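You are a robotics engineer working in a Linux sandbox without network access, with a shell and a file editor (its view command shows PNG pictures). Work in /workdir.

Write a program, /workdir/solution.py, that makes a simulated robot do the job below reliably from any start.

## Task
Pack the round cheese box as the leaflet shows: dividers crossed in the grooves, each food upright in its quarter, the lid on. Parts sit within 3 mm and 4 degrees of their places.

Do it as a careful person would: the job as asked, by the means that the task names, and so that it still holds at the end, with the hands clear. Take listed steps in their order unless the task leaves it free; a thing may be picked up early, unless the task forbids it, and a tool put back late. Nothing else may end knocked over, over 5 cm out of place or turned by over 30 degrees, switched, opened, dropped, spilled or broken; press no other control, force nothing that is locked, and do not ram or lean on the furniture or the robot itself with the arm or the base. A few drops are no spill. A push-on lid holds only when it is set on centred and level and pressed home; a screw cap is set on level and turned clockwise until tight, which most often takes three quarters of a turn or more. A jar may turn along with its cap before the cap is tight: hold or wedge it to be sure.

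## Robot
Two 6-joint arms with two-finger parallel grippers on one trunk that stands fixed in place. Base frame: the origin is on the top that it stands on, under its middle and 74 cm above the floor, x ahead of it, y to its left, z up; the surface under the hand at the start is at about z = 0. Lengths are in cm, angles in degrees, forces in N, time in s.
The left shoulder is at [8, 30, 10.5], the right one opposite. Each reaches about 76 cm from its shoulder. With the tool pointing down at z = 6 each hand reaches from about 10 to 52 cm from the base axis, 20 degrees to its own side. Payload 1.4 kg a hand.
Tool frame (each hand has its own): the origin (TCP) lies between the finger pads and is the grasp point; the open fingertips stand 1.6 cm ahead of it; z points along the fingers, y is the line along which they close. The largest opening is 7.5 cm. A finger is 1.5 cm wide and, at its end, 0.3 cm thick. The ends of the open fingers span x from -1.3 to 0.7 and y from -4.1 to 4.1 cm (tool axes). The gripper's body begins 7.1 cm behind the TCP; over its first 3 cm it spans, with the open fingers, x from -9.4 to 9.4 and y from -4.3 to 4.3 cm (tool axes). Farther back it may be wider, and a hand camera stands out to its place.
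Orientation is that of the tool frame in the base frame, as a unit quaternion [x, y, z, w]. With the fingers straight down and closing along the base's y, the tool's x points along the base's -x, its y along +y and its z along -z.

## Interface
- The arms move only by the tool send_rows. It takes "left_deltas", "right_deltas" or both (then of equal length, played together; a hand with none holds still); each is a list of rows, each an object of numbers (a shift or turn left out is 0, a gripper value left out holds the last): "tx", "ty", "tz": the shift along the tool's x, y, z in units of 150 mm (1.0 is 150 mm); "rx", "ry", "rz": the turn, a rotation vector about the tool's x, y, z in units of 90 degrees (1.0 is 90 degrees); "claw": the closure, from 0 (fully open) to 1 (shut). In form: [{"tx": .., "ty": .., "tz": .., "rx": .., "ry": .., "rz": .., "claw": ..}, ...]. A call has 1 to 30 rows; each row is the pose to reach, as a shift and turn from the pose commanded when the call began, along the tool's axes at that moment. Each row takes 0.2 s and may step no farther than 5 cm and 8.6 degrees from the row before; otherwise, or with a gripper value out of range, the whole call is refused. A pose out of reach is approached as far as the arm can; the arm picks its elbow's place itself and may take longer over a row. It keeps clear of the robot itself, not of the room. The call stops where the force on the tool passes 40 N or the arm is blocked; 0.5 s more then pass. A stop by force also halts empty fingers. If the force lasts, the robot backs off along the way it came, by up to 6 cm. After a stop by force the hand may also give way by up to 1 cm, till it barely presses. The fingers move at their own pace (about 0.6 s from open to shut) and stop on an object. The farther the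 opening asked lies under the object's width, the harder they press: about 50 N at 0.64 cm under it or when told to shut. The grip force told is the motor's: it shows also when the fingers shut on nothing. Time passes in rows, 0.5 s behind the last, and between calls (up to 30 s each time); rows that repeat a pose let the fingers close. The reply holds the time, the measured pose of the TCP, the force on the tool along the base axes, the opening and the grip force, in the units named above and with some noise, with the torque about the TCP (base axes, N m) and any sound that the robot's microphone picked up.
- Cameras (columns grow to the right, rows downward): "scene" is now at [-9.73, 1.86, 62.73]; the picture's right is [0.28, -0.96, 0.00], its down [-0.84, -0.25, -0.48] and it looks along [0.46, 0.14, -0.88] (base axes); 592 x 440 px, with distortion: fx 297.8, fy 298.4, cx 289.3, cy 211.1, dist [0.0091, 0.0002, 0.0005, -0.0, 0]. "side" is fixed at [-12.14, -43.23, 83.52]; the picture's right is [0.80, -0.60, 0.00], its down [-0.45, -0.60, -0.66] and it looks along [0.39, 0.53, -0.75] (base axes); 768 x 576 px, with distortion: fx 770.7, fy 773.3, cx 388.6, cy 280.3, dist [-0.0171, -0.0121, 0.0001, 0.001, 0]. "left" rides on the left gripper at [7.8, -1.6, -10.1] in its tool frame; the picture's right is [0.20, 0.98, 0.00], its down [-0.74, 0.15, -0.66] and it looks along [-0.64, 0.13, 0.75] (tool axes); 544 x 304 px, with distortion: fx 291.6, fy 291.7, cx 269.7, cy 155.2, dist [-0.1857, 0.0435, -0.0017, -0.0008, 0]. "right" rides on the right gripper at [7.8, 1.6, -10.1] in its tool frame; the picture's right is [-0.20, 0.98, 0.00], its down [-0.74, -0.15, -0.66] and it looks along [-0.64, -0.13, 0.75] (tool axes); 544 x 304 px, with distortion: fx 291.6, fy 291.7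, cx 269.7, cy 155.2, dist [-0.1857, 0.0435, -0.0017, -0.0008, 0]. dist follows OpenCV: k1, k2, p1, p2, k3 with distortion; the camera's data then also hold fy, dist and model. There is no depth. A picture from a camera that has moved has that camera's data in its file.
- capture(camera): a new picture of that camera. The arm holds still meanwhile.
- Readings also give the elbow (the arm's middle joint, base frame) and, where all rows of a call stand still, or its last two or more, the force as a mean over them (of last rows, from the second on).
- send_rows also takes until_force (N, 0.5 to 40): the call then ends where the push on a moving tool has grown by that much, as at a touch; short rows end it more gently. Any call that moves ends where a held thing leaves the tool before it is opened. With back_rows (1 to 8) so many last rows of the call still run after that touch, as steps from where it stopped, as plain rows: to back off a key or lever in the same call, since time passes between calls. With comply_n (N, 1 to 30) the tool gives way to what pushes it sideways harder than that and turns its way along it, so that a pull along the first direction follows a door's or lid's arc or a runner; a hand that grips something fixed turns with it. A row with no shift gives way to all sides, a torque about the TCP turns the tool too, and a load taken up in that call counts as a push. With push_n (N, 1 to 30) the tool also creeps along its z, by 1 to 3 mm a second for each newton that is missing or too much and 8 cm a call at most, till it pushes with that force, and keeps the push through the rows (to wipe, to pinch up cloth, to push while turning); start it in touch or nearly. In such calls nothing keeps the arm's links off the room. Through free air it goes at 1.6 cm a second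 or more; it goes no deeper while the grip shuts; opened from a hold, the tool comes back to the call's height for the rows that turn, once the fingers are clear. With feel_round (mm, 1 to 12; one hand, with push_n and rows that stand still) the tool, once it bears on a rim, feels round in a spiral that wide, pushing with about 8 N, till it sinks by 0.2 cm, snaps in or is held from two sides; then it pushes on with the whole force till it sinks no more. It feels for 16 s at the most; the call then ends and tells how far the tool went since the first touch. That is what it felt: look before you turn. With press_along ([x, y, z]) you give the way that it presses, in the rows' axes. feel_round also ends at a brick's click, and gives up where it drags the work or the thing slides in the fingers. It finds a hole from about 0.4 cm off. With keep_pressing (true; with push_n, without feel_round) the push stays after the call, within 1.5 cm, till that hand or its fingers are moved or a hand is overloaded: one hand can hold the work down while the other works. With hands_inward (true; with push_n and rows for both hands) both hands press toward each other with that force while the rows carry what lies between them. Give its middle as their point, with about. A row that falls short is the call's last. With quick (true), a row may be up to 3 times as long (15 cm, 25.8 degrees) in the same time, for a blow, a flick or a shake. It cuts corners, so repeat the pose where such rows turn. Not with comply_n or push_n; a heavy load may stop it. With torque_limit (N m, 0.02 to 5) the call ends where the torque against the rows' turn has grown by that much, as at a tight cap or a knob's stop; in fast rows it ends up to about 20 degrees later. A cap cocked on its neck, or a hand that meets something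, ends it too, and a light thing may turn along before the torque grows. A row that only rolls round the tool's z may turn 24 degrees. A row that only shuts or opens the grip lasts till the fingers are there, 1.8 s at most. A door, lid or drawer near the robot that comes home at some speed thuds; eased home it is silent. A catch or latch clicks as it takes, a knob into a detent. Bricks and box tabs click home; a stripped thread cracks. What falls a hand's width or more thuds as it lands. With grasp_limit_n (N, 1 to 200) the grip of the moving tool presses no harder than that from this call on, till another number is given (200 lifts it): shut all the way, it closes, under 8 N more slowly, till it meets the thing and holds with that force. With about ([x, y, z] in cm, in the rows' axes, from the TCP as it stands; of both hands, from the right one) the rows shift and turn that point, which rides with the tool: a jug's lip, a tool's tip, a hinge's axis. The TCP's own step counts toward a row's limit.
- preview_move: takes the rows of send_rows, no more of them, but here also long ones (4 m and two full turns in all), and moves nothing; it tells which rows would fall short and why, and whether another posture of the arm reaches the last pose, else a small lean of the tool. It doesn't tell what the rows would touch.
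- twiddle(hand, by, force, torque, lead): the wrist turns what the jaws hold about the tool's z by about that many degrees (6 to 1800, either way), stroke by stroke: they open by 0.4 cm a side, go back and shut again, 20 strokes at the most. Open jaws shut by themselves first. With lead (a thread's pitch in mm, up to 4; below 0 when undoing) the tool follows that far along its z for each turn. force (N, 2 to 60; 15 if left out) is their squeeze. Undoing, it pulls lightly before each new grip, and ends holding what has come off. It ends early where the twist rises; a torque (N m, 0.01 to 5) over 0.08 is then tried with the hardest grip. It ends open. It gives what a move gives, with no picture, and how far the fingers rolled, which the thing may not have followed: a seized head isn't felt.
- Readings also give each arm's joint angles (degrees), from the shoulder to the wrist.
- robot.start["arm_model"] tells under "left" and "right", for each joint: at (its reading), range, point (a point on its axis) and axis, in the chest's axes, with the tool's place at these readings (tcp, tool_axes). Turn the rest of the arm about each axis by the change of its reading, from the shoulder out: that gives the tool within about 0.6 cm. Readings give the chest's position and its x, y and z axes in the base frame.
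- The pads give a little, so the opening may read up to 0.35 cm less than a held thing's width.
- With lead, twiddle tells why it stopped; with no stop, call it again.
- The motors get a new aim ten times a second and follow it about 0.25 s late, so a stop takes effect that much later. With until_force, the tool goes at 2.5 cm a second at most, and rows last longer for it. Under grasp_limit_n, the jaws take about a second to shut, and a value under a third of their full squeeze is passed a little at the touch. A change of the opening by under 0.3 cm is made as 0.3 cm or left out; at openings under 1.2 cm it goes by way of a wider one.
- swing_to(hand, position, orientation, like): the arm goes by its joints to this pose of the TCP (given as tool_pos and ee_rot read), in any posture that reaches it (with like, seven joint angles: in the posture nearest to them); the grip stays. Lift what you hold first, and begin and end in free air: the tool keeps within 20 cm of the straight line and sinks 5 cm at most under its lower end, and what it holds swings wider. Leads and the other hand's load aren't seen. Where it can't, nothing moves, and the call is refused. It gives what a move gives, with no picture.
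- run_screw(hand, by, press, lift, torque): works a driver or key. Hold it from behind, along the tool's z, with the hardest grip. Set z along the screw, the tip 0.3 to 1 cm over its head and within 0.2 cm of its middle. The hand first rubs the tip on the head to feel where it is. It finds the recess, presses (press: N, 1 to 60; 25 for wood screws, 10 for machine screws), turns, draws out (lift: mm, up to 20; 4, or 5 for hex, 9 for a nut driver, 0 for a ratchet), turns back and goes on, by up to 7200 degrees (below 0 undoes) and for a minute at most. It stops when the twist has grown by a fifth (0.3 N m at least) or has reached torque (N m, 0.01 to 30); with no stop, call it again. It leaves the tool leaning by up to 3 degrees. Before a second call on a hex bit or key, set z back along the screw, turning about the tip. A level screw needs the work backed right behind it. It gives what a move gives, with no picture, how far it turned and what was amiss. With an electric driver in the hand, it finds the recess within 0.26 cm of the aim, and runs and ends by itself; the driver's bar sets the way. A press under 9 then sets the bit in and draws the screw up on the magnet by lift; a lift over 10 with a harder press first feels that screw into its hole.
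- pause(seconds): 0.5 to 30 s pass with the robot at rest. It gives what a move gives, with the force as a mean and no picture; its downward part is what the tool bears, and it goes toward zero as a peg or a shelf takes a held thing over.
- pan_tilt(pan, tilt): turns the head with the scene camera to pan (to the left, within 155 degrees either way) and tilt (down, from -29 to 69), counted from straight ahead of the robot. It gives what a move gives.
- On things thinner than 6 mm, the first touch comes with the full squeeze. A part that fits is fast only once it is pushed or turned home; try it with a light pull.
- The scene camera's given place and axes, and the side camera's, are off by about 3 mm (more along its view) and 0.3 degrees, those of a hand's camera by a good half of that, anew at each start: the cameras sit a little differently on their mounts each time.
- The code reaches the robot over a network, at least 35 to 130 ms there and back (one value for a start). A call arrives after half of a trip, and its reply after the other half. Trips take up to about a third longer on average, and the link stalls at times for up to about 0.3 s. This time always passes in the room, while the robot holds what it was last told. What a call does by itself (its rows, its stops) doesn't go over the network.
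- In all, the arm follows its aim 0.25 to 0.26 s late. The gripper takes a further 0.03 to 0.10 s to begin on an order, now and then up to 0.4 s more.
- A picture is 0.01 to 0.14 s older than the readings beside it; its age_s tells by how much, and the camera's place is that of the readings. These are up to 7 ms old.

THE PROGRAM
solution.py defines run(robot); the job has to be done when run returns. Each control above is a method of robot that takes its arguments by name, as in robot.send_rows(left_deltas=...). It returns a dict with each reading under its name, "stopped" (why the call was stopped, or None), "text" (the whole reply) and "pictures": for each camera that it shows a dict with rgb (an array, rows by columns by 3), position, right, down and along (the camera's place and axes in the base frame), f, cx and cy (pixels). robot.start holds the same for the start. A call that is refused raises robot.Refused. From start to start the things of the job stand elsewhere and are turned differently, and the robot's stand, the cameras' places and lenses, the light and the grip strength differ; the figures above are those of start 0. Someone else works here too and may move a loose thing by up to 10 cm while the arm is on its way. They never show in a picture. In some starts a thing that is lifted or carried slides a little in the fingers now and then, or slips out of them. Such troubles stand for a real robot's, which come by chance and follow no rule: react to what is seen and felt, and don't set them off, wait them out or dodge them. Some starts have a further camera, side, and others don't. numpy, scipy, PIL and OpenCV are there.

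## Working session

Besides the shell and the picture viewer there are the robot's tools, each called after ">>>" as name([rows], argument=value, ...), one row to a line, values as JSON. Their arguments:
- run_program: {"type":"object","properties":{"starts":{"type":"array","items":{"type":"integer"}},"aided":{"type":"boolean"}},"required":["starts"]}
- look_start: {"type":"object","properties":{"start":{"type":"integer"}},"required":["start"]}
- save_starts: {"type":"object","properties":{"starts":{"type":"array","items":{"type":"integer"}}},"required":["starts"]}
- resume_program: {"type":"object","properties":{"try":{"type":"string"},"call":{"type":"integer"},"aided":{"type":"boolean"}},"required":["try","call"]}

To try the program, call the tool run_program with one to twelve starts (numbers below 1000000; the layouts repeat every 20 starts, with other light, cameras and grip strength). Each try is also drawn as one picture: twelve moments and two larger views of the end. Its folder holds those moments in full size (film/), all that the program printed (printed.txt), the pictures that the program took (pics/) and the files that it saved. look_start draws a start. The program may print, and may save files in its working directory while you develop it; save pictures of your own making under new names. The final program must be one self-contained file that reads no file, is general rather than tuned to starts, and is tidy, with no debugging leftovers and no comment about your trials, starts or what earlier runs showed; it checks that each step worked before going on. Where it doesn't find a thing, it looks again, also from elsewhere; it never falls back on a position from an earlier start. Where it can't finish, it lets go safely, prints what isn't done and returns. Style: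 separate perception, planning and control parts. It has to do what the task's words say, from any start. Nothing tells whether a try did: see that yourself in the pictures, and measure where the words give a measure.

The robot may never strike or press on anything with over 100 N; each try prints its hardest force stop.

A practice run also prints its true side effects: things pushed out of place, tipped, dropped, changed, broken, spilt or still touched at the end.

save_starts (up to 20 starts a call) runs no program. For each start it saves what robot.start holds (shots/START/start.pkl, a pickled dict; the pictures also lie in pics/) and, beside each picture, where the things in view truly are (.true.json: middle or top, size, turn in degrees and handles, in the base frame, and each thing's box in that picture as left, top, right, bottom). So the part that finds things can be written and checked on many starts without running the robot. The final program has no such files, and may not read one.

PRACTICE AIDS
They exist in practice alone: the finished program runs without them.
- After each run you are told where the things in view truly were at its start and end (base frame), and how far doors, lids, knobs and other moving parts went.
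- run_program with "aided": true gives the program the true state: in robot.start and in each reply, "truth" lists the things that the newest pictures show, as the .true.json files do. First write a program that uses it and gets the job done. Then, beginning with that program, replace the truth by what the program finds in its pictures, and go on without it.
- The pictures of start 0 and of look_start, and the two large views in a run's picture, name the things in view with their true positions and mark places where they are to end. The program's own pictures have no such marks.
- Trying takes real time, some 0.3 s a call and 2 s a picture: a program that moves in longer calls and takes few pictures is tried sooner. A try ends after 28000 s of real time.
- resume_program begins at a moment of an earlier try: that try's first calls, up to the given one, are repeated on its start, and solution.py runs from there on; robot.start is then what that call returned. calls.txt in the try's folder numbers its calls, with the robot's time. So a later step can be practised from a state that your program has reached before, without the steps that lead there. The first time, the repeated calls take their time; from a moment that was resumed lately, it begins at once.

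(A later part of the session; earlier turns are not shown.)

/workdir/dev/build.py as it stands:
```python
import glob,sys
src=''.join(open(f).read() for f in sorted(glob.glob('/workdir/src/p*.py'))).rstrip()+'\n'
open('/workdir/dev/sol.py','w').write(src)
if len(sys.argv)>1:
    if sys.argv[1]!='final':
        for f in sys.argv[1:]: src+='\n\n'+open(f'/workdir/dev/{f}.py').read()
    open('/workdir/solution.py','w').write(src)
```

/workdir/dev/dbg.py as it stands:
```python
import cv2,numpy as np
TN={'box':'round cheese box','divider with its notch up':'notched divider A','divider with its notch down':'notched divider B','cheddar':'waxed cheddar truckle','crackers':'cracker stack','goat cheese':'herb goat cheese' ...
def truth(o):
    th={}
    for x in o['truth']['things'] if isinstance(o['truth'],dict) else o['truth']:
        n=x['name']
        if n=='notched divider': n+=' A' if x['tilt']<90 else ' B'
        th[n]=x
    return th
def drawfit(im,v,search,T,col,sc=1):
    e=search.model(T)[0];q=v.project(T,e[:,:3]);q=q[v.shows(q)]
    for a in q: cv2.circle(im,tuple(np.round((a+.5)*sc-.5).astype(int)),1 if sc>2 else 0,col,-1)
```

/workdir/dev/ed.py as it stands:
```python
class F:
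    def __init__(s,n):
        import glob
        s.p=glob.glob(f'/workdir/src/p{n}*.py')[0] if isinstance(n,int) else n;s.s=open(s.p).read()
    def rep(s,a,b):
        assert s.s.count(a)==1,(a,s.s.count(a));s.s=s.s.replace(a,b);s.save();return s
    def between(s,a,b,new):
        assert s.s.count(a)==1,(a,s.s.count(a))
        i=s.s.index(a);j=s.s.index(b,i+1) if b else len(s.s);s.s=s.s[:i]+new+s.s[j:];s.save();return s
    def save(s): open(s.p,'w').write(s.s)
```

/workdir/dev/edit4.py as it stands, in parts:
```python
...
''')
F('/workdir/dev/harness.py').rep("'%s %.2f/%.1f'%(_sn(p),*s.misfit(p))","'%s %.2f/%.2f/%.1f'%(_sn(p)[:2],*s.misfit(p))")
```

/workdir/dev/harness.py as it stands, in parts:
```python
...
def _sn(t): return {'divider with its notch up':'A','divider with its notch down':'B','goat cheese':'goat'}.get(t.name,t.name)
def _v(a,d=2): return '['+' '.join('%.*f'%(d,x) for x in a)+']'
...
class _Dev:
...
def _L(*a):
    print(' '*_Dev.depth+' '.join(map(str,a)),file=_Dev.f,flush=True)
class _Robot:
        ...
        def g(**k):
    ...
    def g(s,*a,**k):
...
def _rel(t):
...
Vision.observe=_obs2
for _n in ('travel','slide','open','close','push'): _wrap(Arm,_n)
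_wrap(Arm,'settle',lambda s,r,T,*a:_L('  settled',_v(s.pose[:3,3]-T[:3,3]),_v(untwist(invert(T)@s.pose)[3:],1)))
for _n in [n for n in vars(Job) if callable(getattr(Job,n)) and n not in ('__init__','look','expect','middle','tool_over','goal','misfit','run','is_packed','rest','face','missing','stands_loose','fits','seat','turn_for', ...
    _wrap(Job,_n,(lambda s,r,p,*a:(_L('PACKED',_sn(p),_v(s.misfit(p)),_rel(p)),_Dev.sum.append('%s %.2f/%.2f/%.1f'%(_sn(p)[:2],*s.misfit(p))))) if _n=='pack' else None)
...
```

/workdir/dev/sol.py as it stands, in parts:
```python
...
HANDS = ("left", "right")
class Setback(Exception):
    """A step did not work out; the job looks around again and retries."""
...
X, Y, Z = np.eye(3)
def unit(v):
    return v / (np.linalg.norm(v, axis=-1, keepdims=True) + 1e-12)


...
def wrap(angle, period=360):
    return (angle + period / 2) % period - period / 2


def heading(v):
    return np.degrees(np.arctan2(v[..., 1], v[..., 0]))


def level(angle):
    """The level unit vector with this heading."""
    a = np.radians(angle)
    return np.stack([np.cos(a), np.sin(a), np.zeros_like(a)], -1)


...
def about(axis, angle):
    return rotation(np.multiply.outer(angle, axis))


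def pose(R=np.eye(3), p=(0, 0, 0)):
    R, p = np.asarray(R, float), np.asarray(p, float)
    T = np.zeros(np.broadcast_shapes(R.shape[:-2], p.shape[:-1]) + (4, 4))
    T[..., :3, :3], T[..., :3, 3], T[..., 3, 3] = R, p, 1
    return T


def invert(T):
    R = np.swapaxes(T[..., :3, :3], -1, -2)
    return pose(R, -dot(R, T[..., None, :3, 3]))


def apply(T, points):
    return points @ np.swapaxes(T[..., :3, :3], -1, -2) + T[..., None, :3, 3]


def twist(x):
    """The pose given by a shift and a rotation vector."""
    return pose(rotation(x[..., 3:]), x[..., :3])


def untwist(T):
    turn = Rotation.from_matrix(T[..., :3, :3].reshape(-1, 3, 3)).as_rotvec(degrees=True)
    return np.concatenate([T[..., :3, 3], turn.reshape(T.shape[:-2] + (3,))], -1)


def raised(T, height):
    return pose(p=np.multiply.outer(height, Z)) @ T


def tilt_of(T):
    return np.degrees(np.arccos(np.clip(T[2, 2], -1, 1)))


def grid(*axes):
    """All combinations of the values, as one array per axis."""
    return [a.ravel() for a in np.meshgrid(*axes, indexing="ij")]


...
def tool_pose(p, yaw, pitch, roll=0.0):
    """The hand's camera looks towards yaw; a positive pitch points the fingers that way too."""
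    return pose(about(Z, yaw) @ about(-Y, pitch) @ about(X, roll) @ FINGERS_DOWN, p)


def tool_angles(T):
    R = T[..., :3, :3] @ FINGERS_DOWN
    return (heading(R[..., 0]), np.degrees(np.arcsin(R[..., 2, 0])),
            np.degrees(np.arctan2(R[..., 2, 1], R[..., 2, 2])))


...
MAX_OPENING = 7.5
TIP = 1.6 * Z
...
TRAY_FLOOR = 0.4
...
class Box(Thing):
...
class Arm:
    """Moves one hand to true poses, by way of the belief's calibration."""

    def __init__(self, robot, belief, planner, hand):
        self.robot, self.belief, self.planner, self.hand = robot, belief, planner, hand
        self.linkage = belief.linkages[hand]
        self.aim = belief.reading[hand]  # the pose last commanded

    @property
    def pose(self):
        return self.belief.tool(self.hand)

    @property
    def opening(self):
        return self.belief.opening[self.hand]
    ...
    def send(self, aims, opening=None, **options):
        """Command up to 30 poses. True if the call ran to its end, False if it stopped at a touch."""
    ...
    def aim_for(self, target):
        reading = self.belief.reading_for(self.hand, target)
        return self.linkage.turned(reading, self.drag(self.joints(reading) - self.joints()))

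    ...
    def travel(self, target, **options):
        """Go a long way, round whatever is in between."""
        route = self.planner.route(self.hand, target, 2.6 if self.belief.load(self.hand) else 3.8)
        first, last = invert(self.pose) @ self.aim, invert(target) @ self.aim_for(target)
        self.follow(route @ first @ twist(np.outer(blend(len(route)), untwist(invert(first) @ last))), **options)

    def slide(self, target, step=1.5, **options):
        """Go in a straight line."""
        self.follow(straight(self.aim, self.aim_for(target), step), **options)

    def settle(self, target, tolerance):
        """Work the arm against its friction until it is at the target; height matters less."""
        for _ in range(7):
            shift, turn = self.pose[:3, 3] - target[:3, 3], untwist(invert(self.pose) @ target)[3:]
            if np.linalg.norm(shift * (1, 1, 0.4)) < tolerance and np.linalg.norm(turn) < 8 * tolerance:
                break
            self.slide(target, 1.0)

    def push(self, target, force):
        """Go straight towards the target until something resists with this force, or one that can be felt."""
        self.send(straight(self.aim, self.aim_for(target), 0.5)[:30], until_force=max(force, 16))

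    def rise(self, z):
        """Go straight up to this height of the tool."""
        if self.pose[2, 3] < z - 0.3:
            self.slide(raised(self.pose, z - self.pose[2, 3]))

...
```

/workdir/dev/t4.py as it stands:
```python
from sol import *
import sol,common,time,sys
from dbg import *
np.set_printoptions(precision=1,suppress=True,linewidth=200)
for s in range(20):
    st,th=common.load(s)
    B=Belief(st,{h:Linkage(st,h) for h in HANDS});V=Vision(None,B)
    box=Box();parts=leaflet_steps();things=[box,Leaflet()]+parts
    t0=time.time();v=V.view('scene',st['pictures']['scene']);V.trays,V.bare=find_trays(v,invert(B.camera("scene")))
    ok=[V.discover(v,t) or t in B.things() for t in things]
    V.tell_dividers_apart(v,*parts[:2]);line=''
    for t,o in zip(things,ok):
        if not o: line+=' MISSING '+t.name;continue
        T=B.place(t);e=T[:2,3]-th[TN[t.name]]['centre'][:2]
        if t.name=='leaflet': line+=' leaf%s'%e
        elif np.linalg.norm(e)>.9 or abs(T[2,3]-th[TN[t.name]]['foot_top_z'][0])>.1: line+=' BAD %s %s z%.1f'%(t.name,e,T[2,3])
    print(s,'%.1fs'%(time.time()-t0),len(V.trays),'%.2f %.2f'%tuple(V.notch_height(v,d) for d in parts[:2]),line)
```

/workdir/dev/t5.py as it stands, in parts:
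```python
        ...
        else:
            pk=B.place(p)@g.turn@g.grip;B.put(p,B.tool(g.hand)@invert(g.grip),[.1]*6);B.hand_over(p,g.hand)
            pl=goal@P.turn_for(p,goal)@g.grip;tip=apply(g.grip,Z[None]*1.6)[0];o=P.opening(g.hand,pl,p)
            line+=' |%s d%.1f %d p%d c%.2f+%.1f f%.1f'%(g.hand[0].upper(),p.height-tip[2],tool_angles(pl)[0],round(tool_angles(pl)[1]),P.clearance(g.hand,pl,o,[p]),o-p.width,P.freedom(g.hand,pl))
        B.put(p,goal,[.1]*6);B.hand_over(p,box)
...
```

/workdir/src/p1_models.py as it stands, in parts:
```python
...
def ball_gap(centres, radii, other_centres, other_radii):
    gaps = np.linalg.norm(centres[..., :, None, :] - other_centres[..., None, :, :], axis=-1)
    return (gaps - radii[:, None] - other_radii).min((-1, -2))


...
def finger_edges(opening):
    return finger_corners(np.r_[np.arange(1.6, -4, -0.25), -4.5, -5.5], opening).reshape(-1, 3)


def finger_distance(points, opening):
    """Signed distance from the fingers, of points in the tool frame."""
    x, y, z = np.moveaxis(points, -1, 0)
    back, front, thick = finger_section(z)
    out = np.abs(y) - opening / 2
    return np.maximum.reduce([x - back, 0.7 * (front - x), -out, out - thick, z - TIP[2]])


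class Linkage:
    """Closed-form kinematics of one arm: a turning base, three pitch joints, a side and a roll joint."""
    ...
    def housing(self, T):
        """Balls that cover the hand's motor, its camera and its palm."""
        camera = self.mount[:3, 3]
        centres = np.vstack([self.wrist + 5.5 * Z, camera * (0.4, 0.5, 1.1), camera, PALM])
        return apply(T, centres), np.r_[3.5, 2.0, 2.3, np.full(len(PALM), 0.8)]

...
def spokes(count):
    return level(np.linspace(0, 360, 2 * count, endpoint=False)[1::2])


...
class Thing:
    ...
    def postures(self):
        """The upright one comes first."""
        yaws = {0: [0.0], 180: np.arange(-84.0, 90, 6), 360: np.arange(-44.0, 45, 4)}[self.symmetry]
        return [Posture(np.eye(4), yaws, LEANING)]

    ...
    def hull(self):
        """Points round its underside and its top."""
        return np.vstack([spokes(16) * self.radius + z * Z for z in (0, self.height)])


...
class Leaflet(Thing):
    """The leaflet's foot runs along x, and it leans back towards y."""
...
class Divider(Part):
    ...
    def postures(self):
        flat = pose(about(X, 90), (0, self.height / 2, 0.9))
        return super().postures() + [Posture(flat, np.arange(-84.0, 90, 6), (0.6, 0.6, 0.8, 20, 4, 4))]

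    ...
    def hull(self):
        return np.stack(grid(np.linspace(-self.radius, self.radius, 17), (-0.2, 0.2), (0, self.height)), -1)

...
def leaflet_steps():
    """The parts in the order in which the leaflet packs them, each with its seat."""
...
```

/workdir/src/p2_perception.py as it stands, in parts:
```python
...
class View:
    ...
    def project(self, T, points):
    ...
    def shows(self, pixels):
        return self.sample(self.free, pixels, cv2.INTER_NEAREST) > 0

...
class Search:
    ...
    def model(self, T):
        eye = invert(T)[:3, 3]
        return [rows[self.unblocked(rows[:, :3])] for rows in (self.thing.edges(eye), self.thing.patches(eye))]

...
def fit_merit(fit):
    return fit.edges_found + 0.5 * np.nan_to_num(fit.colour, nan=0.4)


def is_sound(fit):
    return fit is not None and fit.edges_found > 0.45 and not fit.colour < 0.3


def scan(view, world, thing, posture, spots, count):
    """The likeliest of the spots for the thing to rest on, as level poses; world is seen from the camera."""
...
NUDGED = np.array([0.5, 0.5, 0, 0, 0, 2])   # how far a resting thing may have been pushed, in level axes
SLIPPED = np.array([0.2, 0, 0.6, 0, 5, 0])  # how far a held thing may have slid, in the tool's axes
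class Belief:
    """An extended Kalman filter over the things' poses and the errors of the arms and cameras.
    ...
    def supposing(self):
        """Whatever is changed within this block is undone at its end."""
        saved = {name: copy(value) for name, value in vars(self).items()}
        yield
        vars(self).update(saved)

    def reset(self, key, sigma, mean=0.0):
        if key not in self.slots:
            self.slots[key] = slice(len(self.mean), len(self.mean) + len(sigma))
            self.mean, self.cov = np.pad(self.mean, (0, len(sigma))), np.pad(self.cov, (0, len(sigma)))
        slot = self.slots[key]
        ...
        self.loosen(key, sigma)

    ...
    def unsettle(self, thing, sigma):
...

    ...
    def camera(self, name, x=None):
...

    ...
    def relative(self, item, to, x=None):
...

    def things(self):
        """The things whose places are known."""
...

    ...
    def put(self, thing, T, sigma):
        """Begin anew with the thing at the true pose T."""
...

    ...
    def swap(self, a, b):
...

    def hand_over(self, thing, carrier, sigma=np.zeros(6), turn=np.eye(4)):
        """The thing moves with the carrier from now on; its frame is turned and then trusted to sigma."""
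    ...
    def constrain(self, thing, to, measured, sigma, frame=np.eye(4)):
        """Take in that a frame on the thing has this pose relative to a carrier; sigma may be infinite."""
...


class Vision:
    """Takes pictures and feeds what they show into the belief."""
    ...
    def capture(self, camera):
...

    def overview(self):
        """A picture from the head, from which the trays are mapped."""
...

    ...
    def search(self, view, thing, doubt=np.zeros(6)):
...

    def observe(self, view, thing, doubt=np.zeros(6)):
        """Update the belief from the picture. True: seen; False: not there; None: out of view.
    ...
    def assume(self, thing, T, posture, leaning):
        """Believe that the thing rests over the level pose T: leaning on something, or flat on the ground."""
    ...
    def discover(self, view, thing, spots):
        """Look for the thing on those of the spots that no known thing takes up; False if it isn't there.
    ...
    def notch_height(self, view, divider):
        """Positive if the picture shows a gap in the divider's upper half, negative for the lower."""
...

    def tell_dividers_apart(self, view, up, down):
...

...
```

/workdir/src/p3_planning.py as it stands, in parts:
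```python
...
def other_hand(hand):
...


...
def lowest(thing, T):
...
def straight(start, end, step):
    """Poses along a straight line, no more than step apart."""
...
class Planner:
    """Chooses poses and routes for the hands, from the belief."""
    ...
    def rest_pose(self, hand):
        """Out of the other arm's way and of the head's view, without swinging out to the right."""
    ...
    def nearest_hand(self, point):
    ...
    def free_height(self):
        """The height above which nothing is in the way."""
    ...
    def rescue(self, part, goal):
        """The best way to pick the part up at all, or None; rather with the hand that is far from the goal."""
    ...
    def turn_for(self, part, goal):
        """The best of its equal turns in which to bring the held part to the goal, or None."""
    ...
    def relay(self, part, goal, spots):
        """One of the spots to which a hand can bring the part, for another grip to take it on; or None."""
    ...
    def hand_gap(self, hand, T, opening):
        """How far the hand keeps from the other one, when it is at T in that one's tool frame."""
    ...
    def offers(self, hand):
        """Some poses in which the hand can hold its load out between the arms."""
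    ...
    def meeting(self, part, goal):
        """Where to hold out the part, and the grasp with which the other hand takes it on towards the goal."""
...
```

```bash
cd /workdir/dev; cat > edit8.py <<'E'
from ed import F
f=F(1)
f.rep('''    entry, pushes, tolerance = Box.rib_top, (5, 8, 12), (0.5, 0.22, 2.0)''','''    entry, tolerance = Box.rib_top, (0.5, 0.25, 2.0)''')
f.rep('''    entry, pushes, tolerance = Box.height, (20, 30), (0.5, 0.15, 1.5)''','''    entry, tolerance = Box.height, (0.7, 0.25, 1.5)''')

f=F(2)
f.rep('''        if self.in_view.sum() < 16 or (self.blur > 12 and self.in_view.mean() < 0.3):''','''        if self.in_view.sum() < 16 or self.in_view.mean() < (0.3 if self.blur > 12 else 0.15):''')
f.rep('''        self.carrier, self.anchor, self.lost, self.last_seen = {}, {}, set(), {}''','''        self.carrier, self.anchor, self.lost, self.dropped_at = {}, {}, set(), {}''')
f.between('    def put(self, thing, T, sigma):','    def swap(','''    def put(self, thing, T, sigma, carrier=None):
        """Begin anew with the thing at the pose T on its carrier."""
        self.anchor[thing], self.carrier[thing] = T, carrier
        self.reset(thing, sigma)
        self.lost.discard(thing)

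    def forget(self, thing):
        """The thing, and so what it carries, has to be searched for."""
        if self.carrier.get(thing) in HANDS:
            self.hand_over(thing, None)
            self.dropped_at[thing] = self.place(thing)[:3, 3]
        self.lost.add(thing)

''')
f.rep('belief.last_seen.get(thing, middle[0])','belief.dropped_at.get(thing, middle[0])')
f.rep('''    def bare_spots(self, part):
''','''    def spots(self, thing):
        """Where the thing may rest: on the table and its trays or, after a fall, on top of the box."""
        x, y = grid(np.arange(6, 58, 0.6), np.arange(-42, 72, 0.6))
        spots = np.c_[x, y, 0 * x + TRAY_FLOOR / 2]
        for box in self.belief.carrier:
            if isinstance(box, Box) and thing in self.belief.dropped_at:
                over = np.linalg.norm(spots - self.belief.place(box)[:3, 3], axis=1) < box.radius
                spots = np.vstack([spots, spots[over] + box.rib_top * Z])
        return spots

    def bare_spots(self, part):
''')
f.rep('''    def find_grooves(self, view, box):''','''    def find_notch(self, view, divider):
        """Turn the frame of a lying divider end over end, if its notch is on the other edge."""
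        if (self.notch_height(view, divider) > 0) != divider.notch_up:
            self.belief.hand_over(divider, None, turn=pose(about(Y, 180), divider.height * Z))

    def find_grooves(self, view, box):''')

f=F(3)
f.between('    def relay(self, part, goal, spots):','    def hand_gap(','''    def relay(self, part, goal, origin, spots):
        """Where to stand the held part for another grip to take it on: where it came from, or on a spot; or None."""
        ring = spots[:, None] + 2 * Z + np.vstack([spokes(12) * (part.radius + 1), spokes(6) * part.radius / 2])
        spots = spots[self.distance(ring, [part]).min(1) > 1.5]
        reach = np.max([np.linalg.norm(spots - self.linkages[hand].base, axis=1) for hand in HANDS], 0)
        places = list(pose(p=spots[np.argsort(reach)][:40:5]))
        if tilt_of(origin) < 1 and origin[2, 3] < Box.floor:
            places.insert(0, origin)
        return next((place for place in places
                     if self.turn_for(part, place) is not None and self.grasp(part, place, goal)), None)

''')
f.between('    def hand_gap(','    def offers(','''    def hand_gap(self, hand, T, opening):
        """How far the hand keeps from the other one, shut or letting go, when it is at T in that one's tool frame."""
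        other = other_hand(hand)
        gaps = [ball_gap(*self.linkages[hand].housing(T), *self.linkages[other].housing(np.eye(4))) - 2]
        for span in self.belief.opening[other] + np.array([0, LET_GO]):
            gaps += [finger_distance(apply(T, finger_edges(opening)), span).min(-1),
                     finger_distance(apply(invert(T), finger_edges(span)), opening).min(-1)]
        return np.minimum.reduce(gaps)

''')
f.rep('''STAND_OFF = 7  # from which one hand comes in to take a part from the other
''','''STAND_OFF = 7  # from which one hand comes in to take a part from the other
LET_GO = 1.4   # by which that other then opens
''')

f=F(4)
f.rep('''        self.aim = belief.reading[hand]  # the pose last commanded
''','''        self.aim = belief.reading[hand]  # the pose last commanded
        self.span = 0.0                  # the width of what it last closed on
''')
f.between('    def rise(self, z):',None,'''    def rise(self, height):
        if height > 0.3:
            self.slide(raised(self.pose, height))

    def back_off(self):
        """Open a little, and draw back along the fingers."""
        self.open(self.opening + LET_GO)
        self.slide(self.pose @ pose(p=-STAND_OFF * Z))

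    def open(self, opening):
        self.send(np.array([self.aim] * 2), opening)

    def close(self, width, force):
        self.span = width
        self.send(np.array([self.aim] * 7), 0, grasp_limit_n=force)
        for _ in range(3):
            before = self.opening
            self.send(self.aim[None])
            if abs(self.opening - before) < 0.06:
                break

    def holds(self):
        return max(self.span - 0.6, 0.15) < self.opening < self.span + 0.3


''')
E
python edit8.py
cat > ../src/p5_job.py <<'E'
# ======================================================================================
# The job
# ======================================================================================

GRIPPED = np.array([0.06, 0.3, 0.04, 1.5, 0.4, 1.5])     # how far the fingers move a part as they close
SET_DOWN = np.array([0.1, 0.1, 0.12, 1, 1, 0.5])         # and as they open
IN_GROOVES = np.array([0.07, 0.04, 0.3, 0.3, 1.0, 0.3])  # how far a divider may be off its seat when let go
FREE = np.inf
DROP = 0.2  # from which a food is let go, so that the floor doesn't hinder its placing
ATTEMPTS = 14


class Job:
    def __init__(self, robot):
        self.belief = Belief(robot.start, {hand: Linkage(robot.start, hand) for hand in HANDS})
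        self.vision, self.planner = Vision(robot, self.belief), Planner(self.belief)
        self.arms = {hand: Arm(robot, self.belief, self.planner, hand) for hand in HANDS}
        self.box, self.leaflet, self.parts = Box(), Leaflet(), leaflet_steps()
        self.dividers, self.foods, self.lid = self.parts[:2], self.parts[2:-1], self.parts[-1]
        self.calibrated = set()  # hands that have had a good look at the box
        self.doubtful = set()    # parts that were lost and have been found again only from afar
        self.origins = {}        # where each part was last picked up
        self.inspected = False

    # ---- looking

    def look(self, camera, *subjects):
        """Take a picture and update all that it shows; tells for each subject whether it was seen."""
        belief, view, seen = self.belief, self.vision.capture(camera), {}
        others = [thing for thing in belief.things()
                  if thing not in (*subjects, self.leaflet, *self.doubtful) and belief.carrier[thing] not in HANDS]
        for thing in sorted([*others, *subjects], key=lambda thing: thing is not self.box):
            doubt = (SLIPPED if belief.carrier[thing] in HANDS else NUDGED) * (thing in subjects)
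            seen[thing] = self.vision.observe(view, thing, doubt)
            if seen[thing] is False and thing in subjects:
                seen[thing] = self.vision.observe(view, thing, 3 * doubt) or False
        return [seen[thing] for thing in subjects]

    def expect(self, camera, *subjects):
        for thing, seen in zip(subjects, self.look(camera, *subjects)):
            if seen is False and self.belief.carrier[thing] not in HANDS:
                self.belief.forget(thing)
                raise Setback(f"the {thing.name} is not where it was expected")

    def middle(self, thing):
        return apply(self.belief.place(thing), Z[None] * thing.height / 2)[0]

    def face(self, hand, target, distance, turn=0, pitch=25):
        """Bring an empty hand's camera to bear on the target; False if that can't be done."""
        viewpoint = None if self.belief.load(hand) else self.planner.viewpoint(hand, target, distance, turn, pitch)
        if viewpoint is not None:
            self.arms[hand].travel(viewpoint, opening=MAX_OPENING)
        return viewpoint is not None

    def rest(self, hand):
        arm, target = self.arms[hand], self.planner.rest_pose(hand)
        if np.linalg.norm(arm.pose[:3, 3] - target[:3, 3]) > 4:
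            arm.travel(target)

    def vantages(self):
        """Pictures of the table: from the head, then from the hands as they go over it."""
        for hand in HANDS:
            self.rest(hand)
        yield self.vision.overview()
        for hand, bearings in (("left", (60, 20, -20, -55)), ("right", (15, 45))):
            for bearing in bearings:
                if self.face(hand, self.belief.linkages[hand].base + 30 * level(bearing), 32):
                    yield self.vision.capture(hand)
                    yield self.vision.capture("scene")
            self.rest(hand)

    def missing(self):
        return [thing for thing in (self.box, self.leaflet, *self.parts)
                if thing in self.belief.lost or thing not in self.belief.carrier]

    def stands_loose(self, part):
        belief = self.belief
        return part in belief.things() and belief.carrier[part] is None and tilt_of(belief.place(part)) < 45

    def find(self, view, thing):
        """Look for a missing thing where it last rested, and then everywhere."""
        belief, vision = self.belief, self.vision
        seen_before = thing in belief.carrier
        if seen_before and thing not in belief.dropped_at and vision.observe(view, thing, NUDGED):
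            belief.lost.discard(thing)
        elif vision.discover(view, thing, vision.spots(thing)):
            if thing is self.box:
                self.box.grooves_known = False
                self.calibrated.clear()
            if thing in self.parts and seen_before:
                self.doubtful.add(thing)
            if thing in self.dividers and all(self.stands_loose(divider) for divider in self.dividers):
                vision.tell_dividers_apart(view, *self.dividers)

    def survey(self):
        """Search for the missing things, and check that the loose ones are where they were."""
        belief = self.belief
        unchecked = [thing for thing in belief.things() if belief.carrier[thing] is None]
        for view in self.vantages():
            for thing in self.missing():
                self.find(view, thing)
            while unchecked:
                thing = unchecked.pop()
                if self.vision.observe(view, thing) is False:
                    belief.forget(thing)
                    self.find(view, thing)
            if not self.missing():
                return
        raise Setback("not to be seen: " + ", ".join(thing.name for thing in self.missing()))

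    def calibrate(self, hand):
        """Let the hand look at the box from a few sides, which tells the errors of its readings."""
        self.rest(other_hand(hand))
        for turn, pitch, distance in ((0, 22, 27), (40, 15, 23), (-40, 25, 24)):
            if self.face(hand, self.middle(self.box), distance, turn, pitch):
                self.expect(hand, self.box)
                if not self.box.grooves_known:
                    self.vision.find_grooves(self.vision.capture(hand), self.box)
        if not self.box.grooves_known:
            raise Setback("the grooves of the box are not to be seen")
        self.calibrated.add(hand)

    def examine(self, part):
        """Tell from close by how a part has come to rest."""
        middle, spots = self.middle(part), self.vision.spots(part)
        spots = spots[np.linalg.norm((spots - middle)[:, :2], axis=1) < 6]
        hand, distance = self.planner.nearest_hand(middle), 16 + part.radius
        self.rest(other_hand(hand))
        if self.face(hand, middle, distance, 30, 15):
            view = self.vision.capture(hand)
            if not self.vision.discover(view, part, spots):
                self.belief.forget(part)
                raise Setback(f"the {part.name} is not where it seemed to be")
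            if part in self.dividers and not self.stands_loose(part):
                self.vision.find_notch(view, part)
        self.doubtful.discard(part)
        if self.face(hand, self.middle(part), distance, -30, 15):
            self.expect(hand, part)

    def inspect(self):
        """Look at the foods in the box from several sides."""
        hand, unseen = self.planner.nearest_hand(self.middle(self.box)), set(self.foods)
        self.rest(other_hand(hand))
        for turn in (70, 0, -70):
            if self.face(hand, self.middle(self.box) + Z, 21, turn, 5):
                box_seen, *seen = self.look(hand, self.box, *self.foods)
                if box_seen is False:
                    raise Setback("the box is not where it was expected")
                unseen -= {food for food, sight in zip(self.foods, seen) if sight}
        for food in unseen:
            self.belief.forget(food)
        if unseen:
            raise Setback("not in its quarter: " + ", ".join(food.name for food in unseen))

    def confirm(self, hand, part):
        """Look from a corner of the cross whether a divider or the lid is home."""
        middle = self.middle(self.box)
        corner = heading(self.belief.place(self.box)[:, 0]) + 45 - heading(middle - self.belief.linkages[hand].base)
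        self.face(hand, middle, 24, wrap(corner, 90))
        self.expect(hand, self.box, part)
        if not self.fits(part):
            raise Setback(f"the {part.name} is not home")

    def seat(self, part):
        return self.belief.place(self.box) @ part.seat

    def misfit(self, part):
        """How far the part is from its seat: sideways, in height and in degrees."""
        T = invert(part.seat) @ self.belief.relative(part, self.box)
        turn = abs(wrap(heading(T[:, 0]), part.symmetry)) if part.symmetry else 0
        return np.array([np.hypot(*T[:2, 3]), T[2, 3], np.hypot(tilt_of(T), turn)])

    def fits(self, part, allowance=1.0):
        return (self.misfit(part) < allowance * np.array(part.tolerance)).all()

    def is_in_box(self, part):
        return part in self.belief.things() and self.belief.carrier[part] is self.box

    def is_packed(self, part, allowance=1.0):
        return self.is_in_box(part) and self.fits(part, allowance)

    # ---- taking and releasing a part

    def transfer(self, part, carrier, sigma):
        self.belief.hand_over(part, carrier, sigma)
        self.belief.dropped_at.pop(part, None)
        self.box.filled = {divider.yaw for divider in self.dividers if self.is_in_box(divider)}

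    def take(self, part, grasp, back, far):
        """Close in on the part from this far in the direction back, looking on the way, and grip it."""
        belief, arm, hand = self.belief, self.arms[grasp.hand], grasp.hand
        belief.hand_over(part, belief.carrier[part], turn=grasp.turn)

        def target(distance=0.0):
            return pose(p=distance * back) @ belief.place(part) @ grasp.grip

        near = ((apply(belief.place(part), part.hull()) - apply(target(), TIP[None])) @ back).max() + 0.9
        arm.travel(target(far), opening=MAX_OPENING)
        self.expect(hand, part)
        opening = self.planner.opening(hand, target(), part, grasp.width)
        arm.slide(target(near), opening=opening)
        self.expect(hand, part)
        arm.settle(target(near), (opening - grasp.width) / 8)
        arm.slide(target(), 0.8)
        arm.settle(target(), 0.13)
        arm.close(grasp.width, grasp.squeeze)
        if not arm.holds():
            arm.open(opening)
            if belief.carrier[part] not in HANDS:
                belief.forget(part)
            raise Setback(f"the fingers did not get hold of the {part.name}")
        self.transfer(part, hand, GRIPPED)
        slid = twist(untwist(belief.relative(part, hand) @ grasp.grip) * (1, 0, 1, 0, 1, 0))
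        belief.constrain(part, hand, slid, [FREE, 0.02, FREE, 0.25, FREE, 0.25], grasp.grip)

    def pick(self, part):
        """Grip the part where it rests, if possible in a way that also does for its seat."""
        belief, planner = self.belief, self.planner
        if part in self.doubtful:
            self.examine(part)
        self.origins[part] = origin = belief.place(part)
        grasp = planner.grasp(part, origin, self.seat(part)) or planner.rescue(part, self.seat(part))
        if grasp is None:
            belief.forget(part)
            raise Setback(f"no hand can get at the {part.name}")
        T = origin @ grasp.turn @ grasp.grip
        self.rest(other_hand(grasp.hand))
        self.take(part, grasp, unit(Z - T[2, 1] * T[:3, 1]), planner.free_height() + 0.5 - apply(T, TIP[None])[0, 2])

    def lift(self, hand):
        """Rise until the hand and its load are above the things."""
        arm, load = self.arms[hand], self.belief.load(hand)
        low = apply(arm.pose, finger_edges(arm.opening))[:, 2].min()
        arm.rise(self.planner.free_height() - (min(low, lowest(load, self.belief.place(load))) if load else low))

    def check_hold(self, part, *also):
        """Make sure that the part is still held, and see how it sits in the fingers."""
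        hand = self.belief.carrier[part]
        if not self.arms[hand].holds():
            raise Setback(f"the {part.name} slipped out")
        self.expect(hand, *also, part)

    def is_held_well(self, part):
        return apply(self.belief.relative(self.belief.carrier[part], part), TIP[None])[0, 2] < part.height - 0.6

    def holder(self, part):
        return self.arms[self.belief.carrier[part]]

    def tool_over(self, part, goal, height=0.0):
        """The tool pose that brings the held part to this height over the goal."""
        return raised(goal @ self.belief.relative(self.belief.carrier[part], part), height)

    def carry(self, part, goal, *also):
        self.holder(part).travel(self.tool_over(part, goal, self.planner.free_height() - lowest(part, goal)))
        self.check_hold(part, *also)

    def let_go(self, part, carrier):
        arm = self.holder(part)
        opening = self.planner.opening(arm.hand, arm.pose, part, arm.span)
        self.transfer(part, carrier, SET_DOWN)
        arm.open(opening)
        self.lift(arm.hand)

    def stand(self, part, carrier, floor):
        """Release the part, which comes to stand upright on a floor of this height."""
        self.let_go(part, carrier)
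        T = self.belief.relative(part, carrier)
        upright = pose(about(Z, heading(T[:, 0])), (*T[:2, 3], floor))
        self.belief.constrain(part, carrier, upright, [FREE, FREE, 0.02, 0.15, 0.15, FREE])

    def set_aside(self, part, place):
        arm, goal = self.holder(part), place @ self.planner.turn_for(part, place)
        self.carry(part, goal)
        arm.slide(self.tool_over(part, goal, DROP), 0.8)
        arm.settle(self.tool_over(part, goal, DROP), 0.15)
        self.stand(part, None, place[2, 3])

    def pass_on(self, part):
        """Hand the part to the other hand, in the air."""
        giver = self.holder(part)
        offer, grasp = self.planner.meeting(part, self.seat(part))
        giver.travel(offer)
        self.check_hold(part)
        self.belief.unsettle(part, GRIPPED)
        self.take(part, grasp, -(self.belief.place(part) @ grasp.turn @ grasp.grip)[:3, 2], STAND_OFF)
        giver.back_off()

    # ---- seating a part

    def place_food(self, food, turn):
        arm = self.holder(food)

        def target(height):
            return self.tool_over(food, self.seat(food) @ turn, height)

        self.carry(food, self.seat(food) @ turn, self.box)
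        arm.slide(target(Box.height - 0.2))
        arm.settle(target(Box.height - 0.2), 0.15)
        self.check_hold(food, self.box)
        arm.slide(target(0.6), 1.0)
        self.look(arm.hand, self.box)
        arm.settle(target(DROP), 0.06)
        self.stand(food, self.box, Box.floor)
        self.look(arm.hand, self.box, food)

    def line_up(self, part, turn):
        """Hold a divider or the lid exactly over its seat, just short of entering."""
        arm, height = self.holder(part), part.entry - part.seat[2, 3] + 0.5
        arm.slide(self.tool_over(part, self.seat(part) @ turn, height))
        self.check_hold(part, self.box)
        self.look("scene", self.box, part)
        arm.settle(self.tool_over(part, self.seat(part) @ turn, height), 0.07)

    def place_divider(self, divider, turn):
        arm, entry = self.holder(divider), divider.entry - Box.floor
        self.carry(divider, self.seat(divider) @ turn, self.box)
        self.expect("scene", self.box)
        for force in (5, 8, 12):
            self.line_up(divider, turn)
            arm.slide(self.tool_over(divider, self.seat(divider) @ turn, entry - 1), 0.5)
            self.check_hold(divider, self.box)
            _, height, angle = self.misfit(divider)
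            if height < entry - 0.5 and angle < 2.5:
                arm.push(self.tool_over(divider, self.seat(divider) @ turn), force)
                self.look(arm.hand, self.box, divider)
            if self.misfit(divider)[1] < divider.height / 4:
                self.let_go(divider, self.box)
                self.belief.put(divider, divider.seat, IN_GROOVES, self.box)
                self.confirm(arm.hand, divider)
                return
        raise Setback(f"the {divider.name} did not go into its grooves")

    def lid_is_on(self):
        return (self.misfit(self.lid) < (self.lid.tolerance[0], 0.6, 3)).all()

    def place_lid(self, lid, turn):
        self.carry(lid, self.seat(lid) @ turn, self.box)
        self.expect("scene", self.box)
        for force in (20, 25, 30):
            self.line_up(lid, turn)
            self.press_lid(self.tool_over(lid, self.seat(lid) @ turn), force)
            if self.lid_is_on():
                self.leave_lid()
                return
        raise Setback("the lid did not go on")

    def press_lid(self, home, force):
        arm = self.holder(self.lid)
        arm.push(home, force)
        self.look(arm.hand, self.lid)

    def leave_lid(self):
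        hand = self.belief.carrier[self.lid]
        self.let_go(self.lid, self.box)
        self.confirm(hand, self.lid)

    def pack(self, part):
        """Bring the part to its seat; where one grip won't do, by way of a tray or of the other hand."""
        belief, planner = self.belief, self.planner
        place = self.place_food if part in self.foods else self.place_lid if part is self.lid else self.place_divider
        for _ in range(4):
            if belief.carrier[part] not in HANDS:
                self.pick(part)
            if part is self.lid and self.lid_is_on():
                self.press_lid(raised(self.holder(part).pose, -self.misfit(part)[1]), 32)
                return self.leave_lid()
            self.lift(belief.carrier[part])
            self.rest(other_hand(belief.carrier[part]))
            self.check_hold(part)
            turn = planner.turn_for(part, self.seat(part)) if self.is_held_well(part) else None
            if turn is not None:
                return place(part, turn)
            spot = None
            if part not in self.dividers:
                spot = planner.relay(part, self.seat(part), self.origins[part], self.vision.bare_spots(part))
            if spot is None:
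                self.pass_on(part)
            else:
                self.set_aside(part, spot)
        raise Setback(f"the {part.name} can't be brought to its place")

    # ---- the whole job

    def withdraw(self):
        """Take both hands away from whatever they were doing, and note what they have lost."""
        belief = self.belief
        for hand, arm in self.arms.items():
            if belief.load(hand) and not arm.holds():
                belief.forget(belief.load(hand))
        for hand, arm in self.arms.items():
            if not belief.load(hand) and np.linalg.norm(belief.relative(hand, other_hand(hand))[:3, 3]) < STAND_OFF + 1:
                arm.back_off()
            if not (belief.load(hand) is self.lid and self.lid_is_on()):
                self.lift(hand)

    def work(self):
        """Do whatever is still to be done."""
        self.withdraw()
        if self.missing() or not any(self.belief.load(hand) for hand in HANDS):
            self.survey()
        for hand in reversed(HANDS):
            if hand not in self.calibrated and not self.belief.load(hand):
                self.calibrate(hand)
        for part in self.dividers + self.foods:
            if not (self.is_packed(part) if part in self.dividers else self.is_in_box(part)):
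                self.pack(part)
                self.planner.variety = 0
        if not self.inspected:
            for allowance in (0.7, 0.8, 1.0):
                self.inspect()
                astray = [food for food in self.foods if not self.fits(food, allowance)]
                if not astray:
                    break
                for food in astray:
                    self.pack(food)
            self.inspected = True
        if not self.is_packed(self.lid):
            self.pack(self.lid)
        for hand in HANDS:
            self.rest(hand)
        self.expect("scene", self.lid)

    def give_up(self):
        """Put back whatever is held, lowering it until it touches, and tell what is left undone."""
        undone = [part.name for part in self.parts if not self.is_packed(part, 1.2)]
        print("Not done:", ", ".join(undone) or "the last check")
        for hand, arm in self.arms.items():
            load = self.belief.load(hand)
            if load:
                with suppress(Setback):
                    self.lift(hand)
                    self.carry(load, self.origins[load])
                with suppress(Setback):
                    arm.push(raised(arm.pose, TRAY_FLOOR - lowest(load, self.belief.place(load))), 3)
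                with suppress(Setback):
                    self.let_go(load, None)
            with suppress(Setback):
                self.lift(hand)
                self.rest(hand)

    def run(self):
        for arm in self.arms.values():
            yaw = tool_angles(arm.pose)[0]
            arm.slide(tool_pose(arm.pose[:3, 3] - 14 * level(yaw) + 2 * Z, yaw, 10), 3)
        for _ in range(ATTEMPTS):
            try:
                self.work()
                return
            except Setback as setback:
                print(f"Setback: {setback}")
                self.planner.variety += 0.3
        self.give_up()


def run(robot):
    Job(robot).run()
E
cat > edit9.py <<'E'
from ed import F
f=F(4)
f.between('    def push(self, target, force):','    def rise(','''    def push(self, target, force):
        """Go straight to the target and so far below it that the soft arm bears on it with this force."""
        aim = self.aim_for(raised(target, -force / self.STIFFNESS))
        self.send(straight(self.aim, aim, 0.5)[:30], until_force=max(force, self.LEAST_FELT))

''')
f.rep('''calibration."""

''','''calibration."""

    STIFFNESS = 6    # N per cm
    LEAST_FELT = 16  # N; the joints' friction hides smaller forces

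''')
f=F('/workdir/dev/harness.py')
f.rep("'vantages','check_hold','lift')","'vantages','check_hold','lift','is_in_box','transfer','holder','is_held_well','lid_is_on','find')")
f.rep("for _n in ('travel','slide','open','close','push')","for _n in ('travel','slide','open','close','push','back_off')")
f.rep("for _n in ('travel',","""_disc=Vision.discover
def _disc2(s,view,thing,spots):
    r=_disc(s,view,thing,spots)
    if r:
        e=s.search(view,thing);q=view.project(e.expected,e.model(e.expected)[0][:,:3])
        for a in q[view.shows(q)]: cv2.circle(_Dev.im,tuple(np.round((a+.5)*1.5-.5).astype(int)),0,(255,0,255),-1)
    _L('  DISCOVER',_sn(thing),r and _v(apply(s.belief.place(thing),Z[None]*thing.height/2)[0])+_v(s.belief.place(thing)[:3,2]),r and _rel(thing));return r
Vision.discover=_disc2
for _n in ('travel',""")
f=F('/workdir/dev/t4.py')
f.rep("V.discover(v,t) or t in B.things()","V.discover(v,t,V.spots(t))")
f=F('/workdir/dev/t5.py')
f.rep("o=P.opening(g.hand,pl,p)","o=P.opening(g.hand,pl,p,g.width)")
f.rep("o-p.width","o-g.width")
f.rep("B.hand_over(p,g.hand)","B.hand_over(p,g.hand);B.opening[g.hand]=g.width")
E
python edit9.py; python build.py; (timeout 550 python t4.py > t4.txt 2>&1 &) ; timeout 550 python t5.py; sleep 20; cat t4.txt
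```

```text
0 L d1.3 -16 p20 c0.21+0.5 f3.9 |L d1.3 -107 p25 c0.39+0.9 f1.8 |L d1.3 -16 p25 c0.21+0.6 f2.2 |R d1.3 73 p20 c0.39+0.9 f3.1 
1 R d1.3 29 p30 c-0.05+0.5 f4.1 |L d1.3 52 p20 c0.33+0.8 f2.1 |R d1.3 89 p30 c0.05+0.5 f3.8 |R d1.3 52 p25 c0.44+1.1 f4.0 
2 L d1.3 -41 p25 c0.05+0.5 f3.8 |L d1.3 48 p10 c0.35+0.8 f2.4 |R d1.3 85 p30 c0.05+0.5 f2.8 |R d1.3 48 p20 c0.39+0.9 f2.9 
3 L d1.3 3 p35 c0.02+0.5 f4.4 |L d1.3 41 p20 c0.33+0.8 f2.5 |R d1.3 78 p30 c0.05+0.5 f3.8 |R d1.3 41 p20 c0.39+0.9 f3.2 
4 L d1.3 -51 p20 c0.21+0.5 f3.9 |L d1.3 38 p10 c0.35+0.8 f2.5 |L d1.3 -51 p25 c0.21+0.6 f0.4 |R d1.3 38 p20 c0.39+0.9 f2.6 
5 L d1.3 -2 p30 c0.00+0.5 f4.2 |L d1.3 35 p20 c0.33+0.8 f2.6 |R d1.3 72 p30 c0.07+0.5 f3.7 |R d1.3 35 p20 c0.39+0.9 f3.1 
6 L d1.3 7 p35 c0.02+0.5 f4.2 |L d1.3 45 p20 c0.33+0.8 f2.3 |R d1.3 82 p30 c0.05+0.5 f4.0 |R d1.3 45 p20 c0.39+0.9 f3.3 
7 L d1.3 -55 p10 c0.21+0.6 f2.8 |L d1.3 33 p10 c0.35+0.8 f2.9 |L d1.3 -55 p20 c0.20+0.6 f2.4 |L d1.3 33 p20 c0.39+0.9 f2.3 
8 L d1.3 -88 p35 c0.02+0.5 f4.1 |L d1.3 53 p20 c0.33+0.8 f2.1 |R d1.3 91 p25 c0.03+0.5 f3.3 |R d1.3 53 p25 c0.44+1.1 f4.0 
9 L d1.3 -1 p30 c0.00+0.5 f4.3 |L d1.3 35 p20 c0.33+0.8 f2.7 |R d1.3 73 p30 c0.05+0.5 f3.3 |R d1.3 35 p20 c0.39+0.9 f3.0 
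10 L d1.3 -75 p30 c0.00+0.5 f4.2 |L d1.3 -113 p25 c0.39+0.9 f1.8 |R d1.3 104 p25 c0.03+0.5 f3.0 |R d1.3 66 p20 c0.39+0.9 f3.3 
11 L d1.3 -48 p20 c0.21+0.5 f3.9 |L d1.3 40 p10 c0.35+0.8 f2.5 |R d1.3 78 p30 c0.07+0.5 f2.4 |R d1.3 41 p20 c0.39+0.9 f2.6 
12 L d1.3 -40 p10 c0.21+0.6 f2.0 |L d1.3 49 p10 c0.35+0.8 f2.6 |L d1.3 -40 p20 c0.20+0.6 f0.5 |L d1.3 49 p20 c0.39+0.9 f1.4 
13 L d1.3 -39 p10 c0.21+0.6 f2.6 |L d1.3 50 p10 c0.35+0.8 f2.3 |R d1.3 88 p35 c0.01+0.5 f2.7 |R d1.3 50 p25 c0.44+1.1 f3.0 
14 L d1.3 -51 p20 c0.21+0.5 f3.9 |L d1.3 38 p10 c0.35+0.8 f2.5 |L d1.3 -51 p25 c0.21+0.6 f0.9 |R d1.3 38 p20 c0.39+0.9 f2.8 
15 L d1.3 -2 p30 c0.00+0.5 f4.4 |L d1.3 35 p20 c0.33+0.8 f2.7 |R d1.3 72 p30 c0.07+0.5 f3.1 |R d1.3 35 p20 c0.39+0.9 f2.9 
16 L d1.3 -40 p30 c-0.06+0.5 f4.4 |L d1.3 49 p20 c0.33+0.8 f2.2 |L d1.3 -40 p35 c0.14+0.5 f2.3 |R d1.3 49 p20 c0.39+0.9 f3.3 
17 L d1.3 9 p35 c0.02+0.5 f4.2 |L d1.3 47 p20 c0.33+0.8 f2.4 |R d1.3 84 p30 c0.05+0.5 f3.7 |R d1.3 47 p20 c0.39+0.9 f3.3 
18 L d1.3 -55 p15 c0.24+0.6 f3.3 |L d1.3 33 p10 c0.35+0.8 f2.7 |L d1.3 -55 p20 c0.20+0.6 f1.2 |R d1.3 33 p30 c0.36+0.9 f2.4 
19 L d1.3 -50 p10 c0.21+0.6 f2.8 |L d1.3 39 p10 c0.35+0.8 f2.8 |L d1.3 -50 p20 c0.20+0.6 f2.3 |L d1.3 39 p20 c0.39+0.9 f1.9 
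6.4142632484436035 [np.float64(0.6667928141823628), np.float64(1.6754980754424966)]
Traceback (most recent call last):
  File "/workdir/dev/t4.py", line 10, in <module>
    ok=[V.discover(v,t,V.spots(t)) for t in things]
        ~~~~~~~~~~^^^^^^^^^^^^^^^^
  File "/workdir/dev/sol.py", line 1154, in discover
    for leaning in (False, True)[T[2, 3] > 1:1 + fallen]:
                   ~~~~~~~~~~~~~^^^^^^^^^^^^^^^^^^^^^^^^
TypeError: slice indices must be integers or None or have an __index__ method
```

```bash
cd /workdir/dev; python - <<'E'
from ed import F
f=F(2)
f.between('''        belief, world = self.belief, invert(self.belief.camera(view.camera))
        fallen''','''        if options:''','''        belief, world = self.belief, invert(self.belief.camera(view.camera))
        fallen = isinstance(thing, Part) and thing in belief.carrier
        taken = [(other, invert(belief.place(other))) for other in belief.things() if other is not thing]
        options = []
        for toppled, posture in enumerate(thing.postures() if fallen else thing.postures()[:1]):
            for T in scan(view, world, thing, posture, spots, 5):
                middle = apply(T @ posture.pose, Z[None] * thing.height / 2)
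                room = 0 if toppled or T[2, 3] > 1 else 0.3 * thing.height
                if any(other.distance(apply(frame, middle))[0] < room for other, frame in taken):
                    continue
                for leaning in [False] * bool(T[2, 3] < 1) + [True] * fallen:
                    with belief.supposing():
                        self.assume(thing, T, posture, leaning)
                        fit = self.search(view, thing).run(self.random)
                    if is_sound(fit):
                        away = unit((middle[0] - belief.dropped_at.get(thing, middle[0])) * (1, 1, 0))
                        odds = 0.03 * away @ (T @ posture.pose)[:3, 2] - 0.06 * leaning - 0.04 * bool(toppled)
                        options.append((fit_merit(fit) + odds, fit, (T, posture, leaning)))
''')
E
python build.py; timeout 550 python t4.py
```

```text
0 5.1s 2 0.39 -0.44  leaf[-8.8  0.2] BAD divider with its notch up [ 0.9 -0.5] z0.4 BAD cheddar [ 0.9 -0.7] z0.4 BAD crackers [ 0.7 -0.6] z0.4 BAD goat cheese [ 0.9 -0.6] z0.4 BAD jar [ 0.8 -0.6] z0.4 MISSING lid
1 4.1s 3 0.12 -0.25  BAD box [-0.3 -2. ] z0.0 leaf[-9.8 -1.6] BAD divider with its notch up [-0.3 -2. ] z0.4 BAD divider with its notch down [ 0.4 -2.3] z0.1 BAD cheddar [-0.1 -2.2] z0.4 BAD crackers [-0.2 -2. ] z0.4 BAD goat cheese [-0.  -2.2] z0.4 BAD jar [ 0.1 -2.1] z0.4 BAD lid [-0.2 -2.1] z0.4
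2 4.0s 2 0.31 -0.47  BAD box [ 0.9 -1.8] z-0.0 leaf[-8.5 -1.6] BAD divider with its notch up [ 1.2 -1.9] z0.4 BAD divider with its notch down [ 1.3 -2.1] z0.4 BAD cheddar [ 1.2 -1.9] z0.4 BAD crackers [ 1.2 -1.8] z0.4 BAD goat cheese [ 1.3 -1.9] z0.4 BAD jar [ 1.2 -1.8] z0.4 MISSING lid
3 4.4s 2 0.33 -0.43  BAD box [0.8 1. ] z-0.0 leaf[-8.6  1.1] BAD divider with its notch up [1. 1.] z0.4 BAD divider with its notch down [1.1 1. ] z0.2 BAD cheddar [1.1 0.8] z0.4 BAD crackers [0.9 0.9] z0.4 BAD goat cheese [1. 1.] z0.4 BAD jar [1.1 1. ] z0.4 BAD lid [0.7 1.1] z0.4
4 4.3s 2 0.40 -0.50  BAD box [ 0.5 -2. ] z-0.0 leaf[-9.  -1.8] BAD divider with its notch up [ 0.4 -2.1] z0.4 BAD divider with its notch down [ 0.4 -2.3] z0.4 BAD cheddar [ 0.3 -2. ] z0.4 BAD crackers [ 0.4 -1.8] z0.4 BAD goat cheese [ 0.4 -2. ] z0.4 BAD jar [ 0.4 -2. ] z0.4 MISSING lid
5 4.6s 3 0.24 -0.36  leaf[-9.4  1. ] BAD divider with its notch down [0.5 0.7] z0.2
6 4.4s 2 0.26 -0.30  BAD box [0.1 0.9] z-0.0 leaf[-9.4  1.4] BAD divider with its notch up [0.5 0.9] z0.4 BAD divider with its notch down [0.6 0.9] z0.4 BAD cheddar [0.6 0.6] z0.4 BAD goat cheese [0.6 0.8] z0.4 BAD jar [0.6 0.8] z0.4 BAD lid [-0.1  0.9] z0.4
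7 4.2s 2 0.26 -0.52  leaf[-9.8  0.9] BAD lid [-0.  1.] z0.3
8 4.8s 3 0.19 -0.38  leaf[-10.1  -0.2]
9 4.8s 3 0.27 -0.36  leaf[-9.  -0.1]
10 4.9s 2 0.32 -0.40  leaf[-10.   0.] BAD lid [-0.3  0.3] z0.2
11 4.6s 2 0.33 -0.38  BAD box [ 1.2 -0.5] z-0.0 leaf[-8.2 -1.1] BAD divider with its notch up [ 1.4 -0.5] z0.4 BAD divider with its notch down [ 1.5 -0.6] z0.4 BAD cheddar [ 1.3 -0.6] z0.4 BAD crackers [ 1.2 -0.5] z0.4 BAD goat cheese [ 1.4 -0.6] z0.4 BAD jar [ 1.4 -0.5] z0.4 MISSING lid
12 3.9s 2 0.31 -0.33  BAD box [ 0.9 -1.4] z-0.0 leaf[-8.6 -1.5] BAD divider with its notch up [ 0.9 -1.4] z0.4 BAD divider with its notch down [ 1.1 -1.4] z0.4 BAD cheddar [ 0.8 -1.3] z0.4 BAD crackers [ 0.9 -1.3] z0.4 BAD goat cheese [ 0.8 -1.2] z0.4 BAD jar [ 0.9 -1.3] z0.4 BAD lid [ 1.1 -1.5] z0.2
13 5.0s 3 0.34 -0.31  leaf[-9.7  1.2] MISSING lid
14 4.5s 2 0.40 -0.47  BAD box [-0.2 -2.4] z0.0 leaf[-9.7 -3.1] BAD divider with its notch up [-0.3 -2.4] z0.4 BAD divider with its notch down [-0.2 -2.5] z0.4 BAD cheddar [-0.3 -2.3] z0.4 BAD crackers [-0.2 -2.2] z0.4 BAD goat cheese [-0.2 -2.4] z0.4 BAD jar [-0.2 -2.3] z0.4 MISSING lid
15 3.8s 3 0.33 -0.44  leaf[-9.3 -0.8]
16 4.0s 2 0.26 -0.40  BAD box [-0.5 -1.6] z0.0 leaf[-9.9 -1.9] BAD divider with its notch up [-0.1 -1.6] z0.4 BAD divider with its notch down [ 0.2 -1.7] z0.2 BAD cheddar [ 0.  -1.9] z0.4 BAD crackers [-0.1 -1.6] z0.4 BAD goat cheese [ 0.  -1.8] z0.4 BAD jar [-0.1 -1.6] z0.4 BAD lid [-0.5 -1.7] z0.4
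17 4.3s 2 0.30 -0.32  leaf[-9.8 -0.2] BAD divider with its notch down [-0.2 -0.9] z0.4 BAD cheddar [-0.1 -0.9] z0.4 BAD crackers [-0.3 -0.9] z0.4
18 4.1s 2 0.18 -0.32  leaf[-9.  -0.3] MISSING lid
19 4.4s 2 0.25 -0.34  BAD box [ 1.2 -1.2] z-0.0 leaf[-8.2 -1.6] BAD divider with its notch up [ 1.2 -1.2] z0.4 BAD divider with its notch down [ 1.3 -1.3] z0.4 BAD cheddar [ 1.1 -1.1] z0.4 BAD crackers [ 1.1 -1. ] z0.4 BAD goat cheese [ 1.2 -1.2] z0.4 BAD jar [ 1.2 -1.1] z0.4 BAD lid [ 1.2 -1. ] z0.3
```

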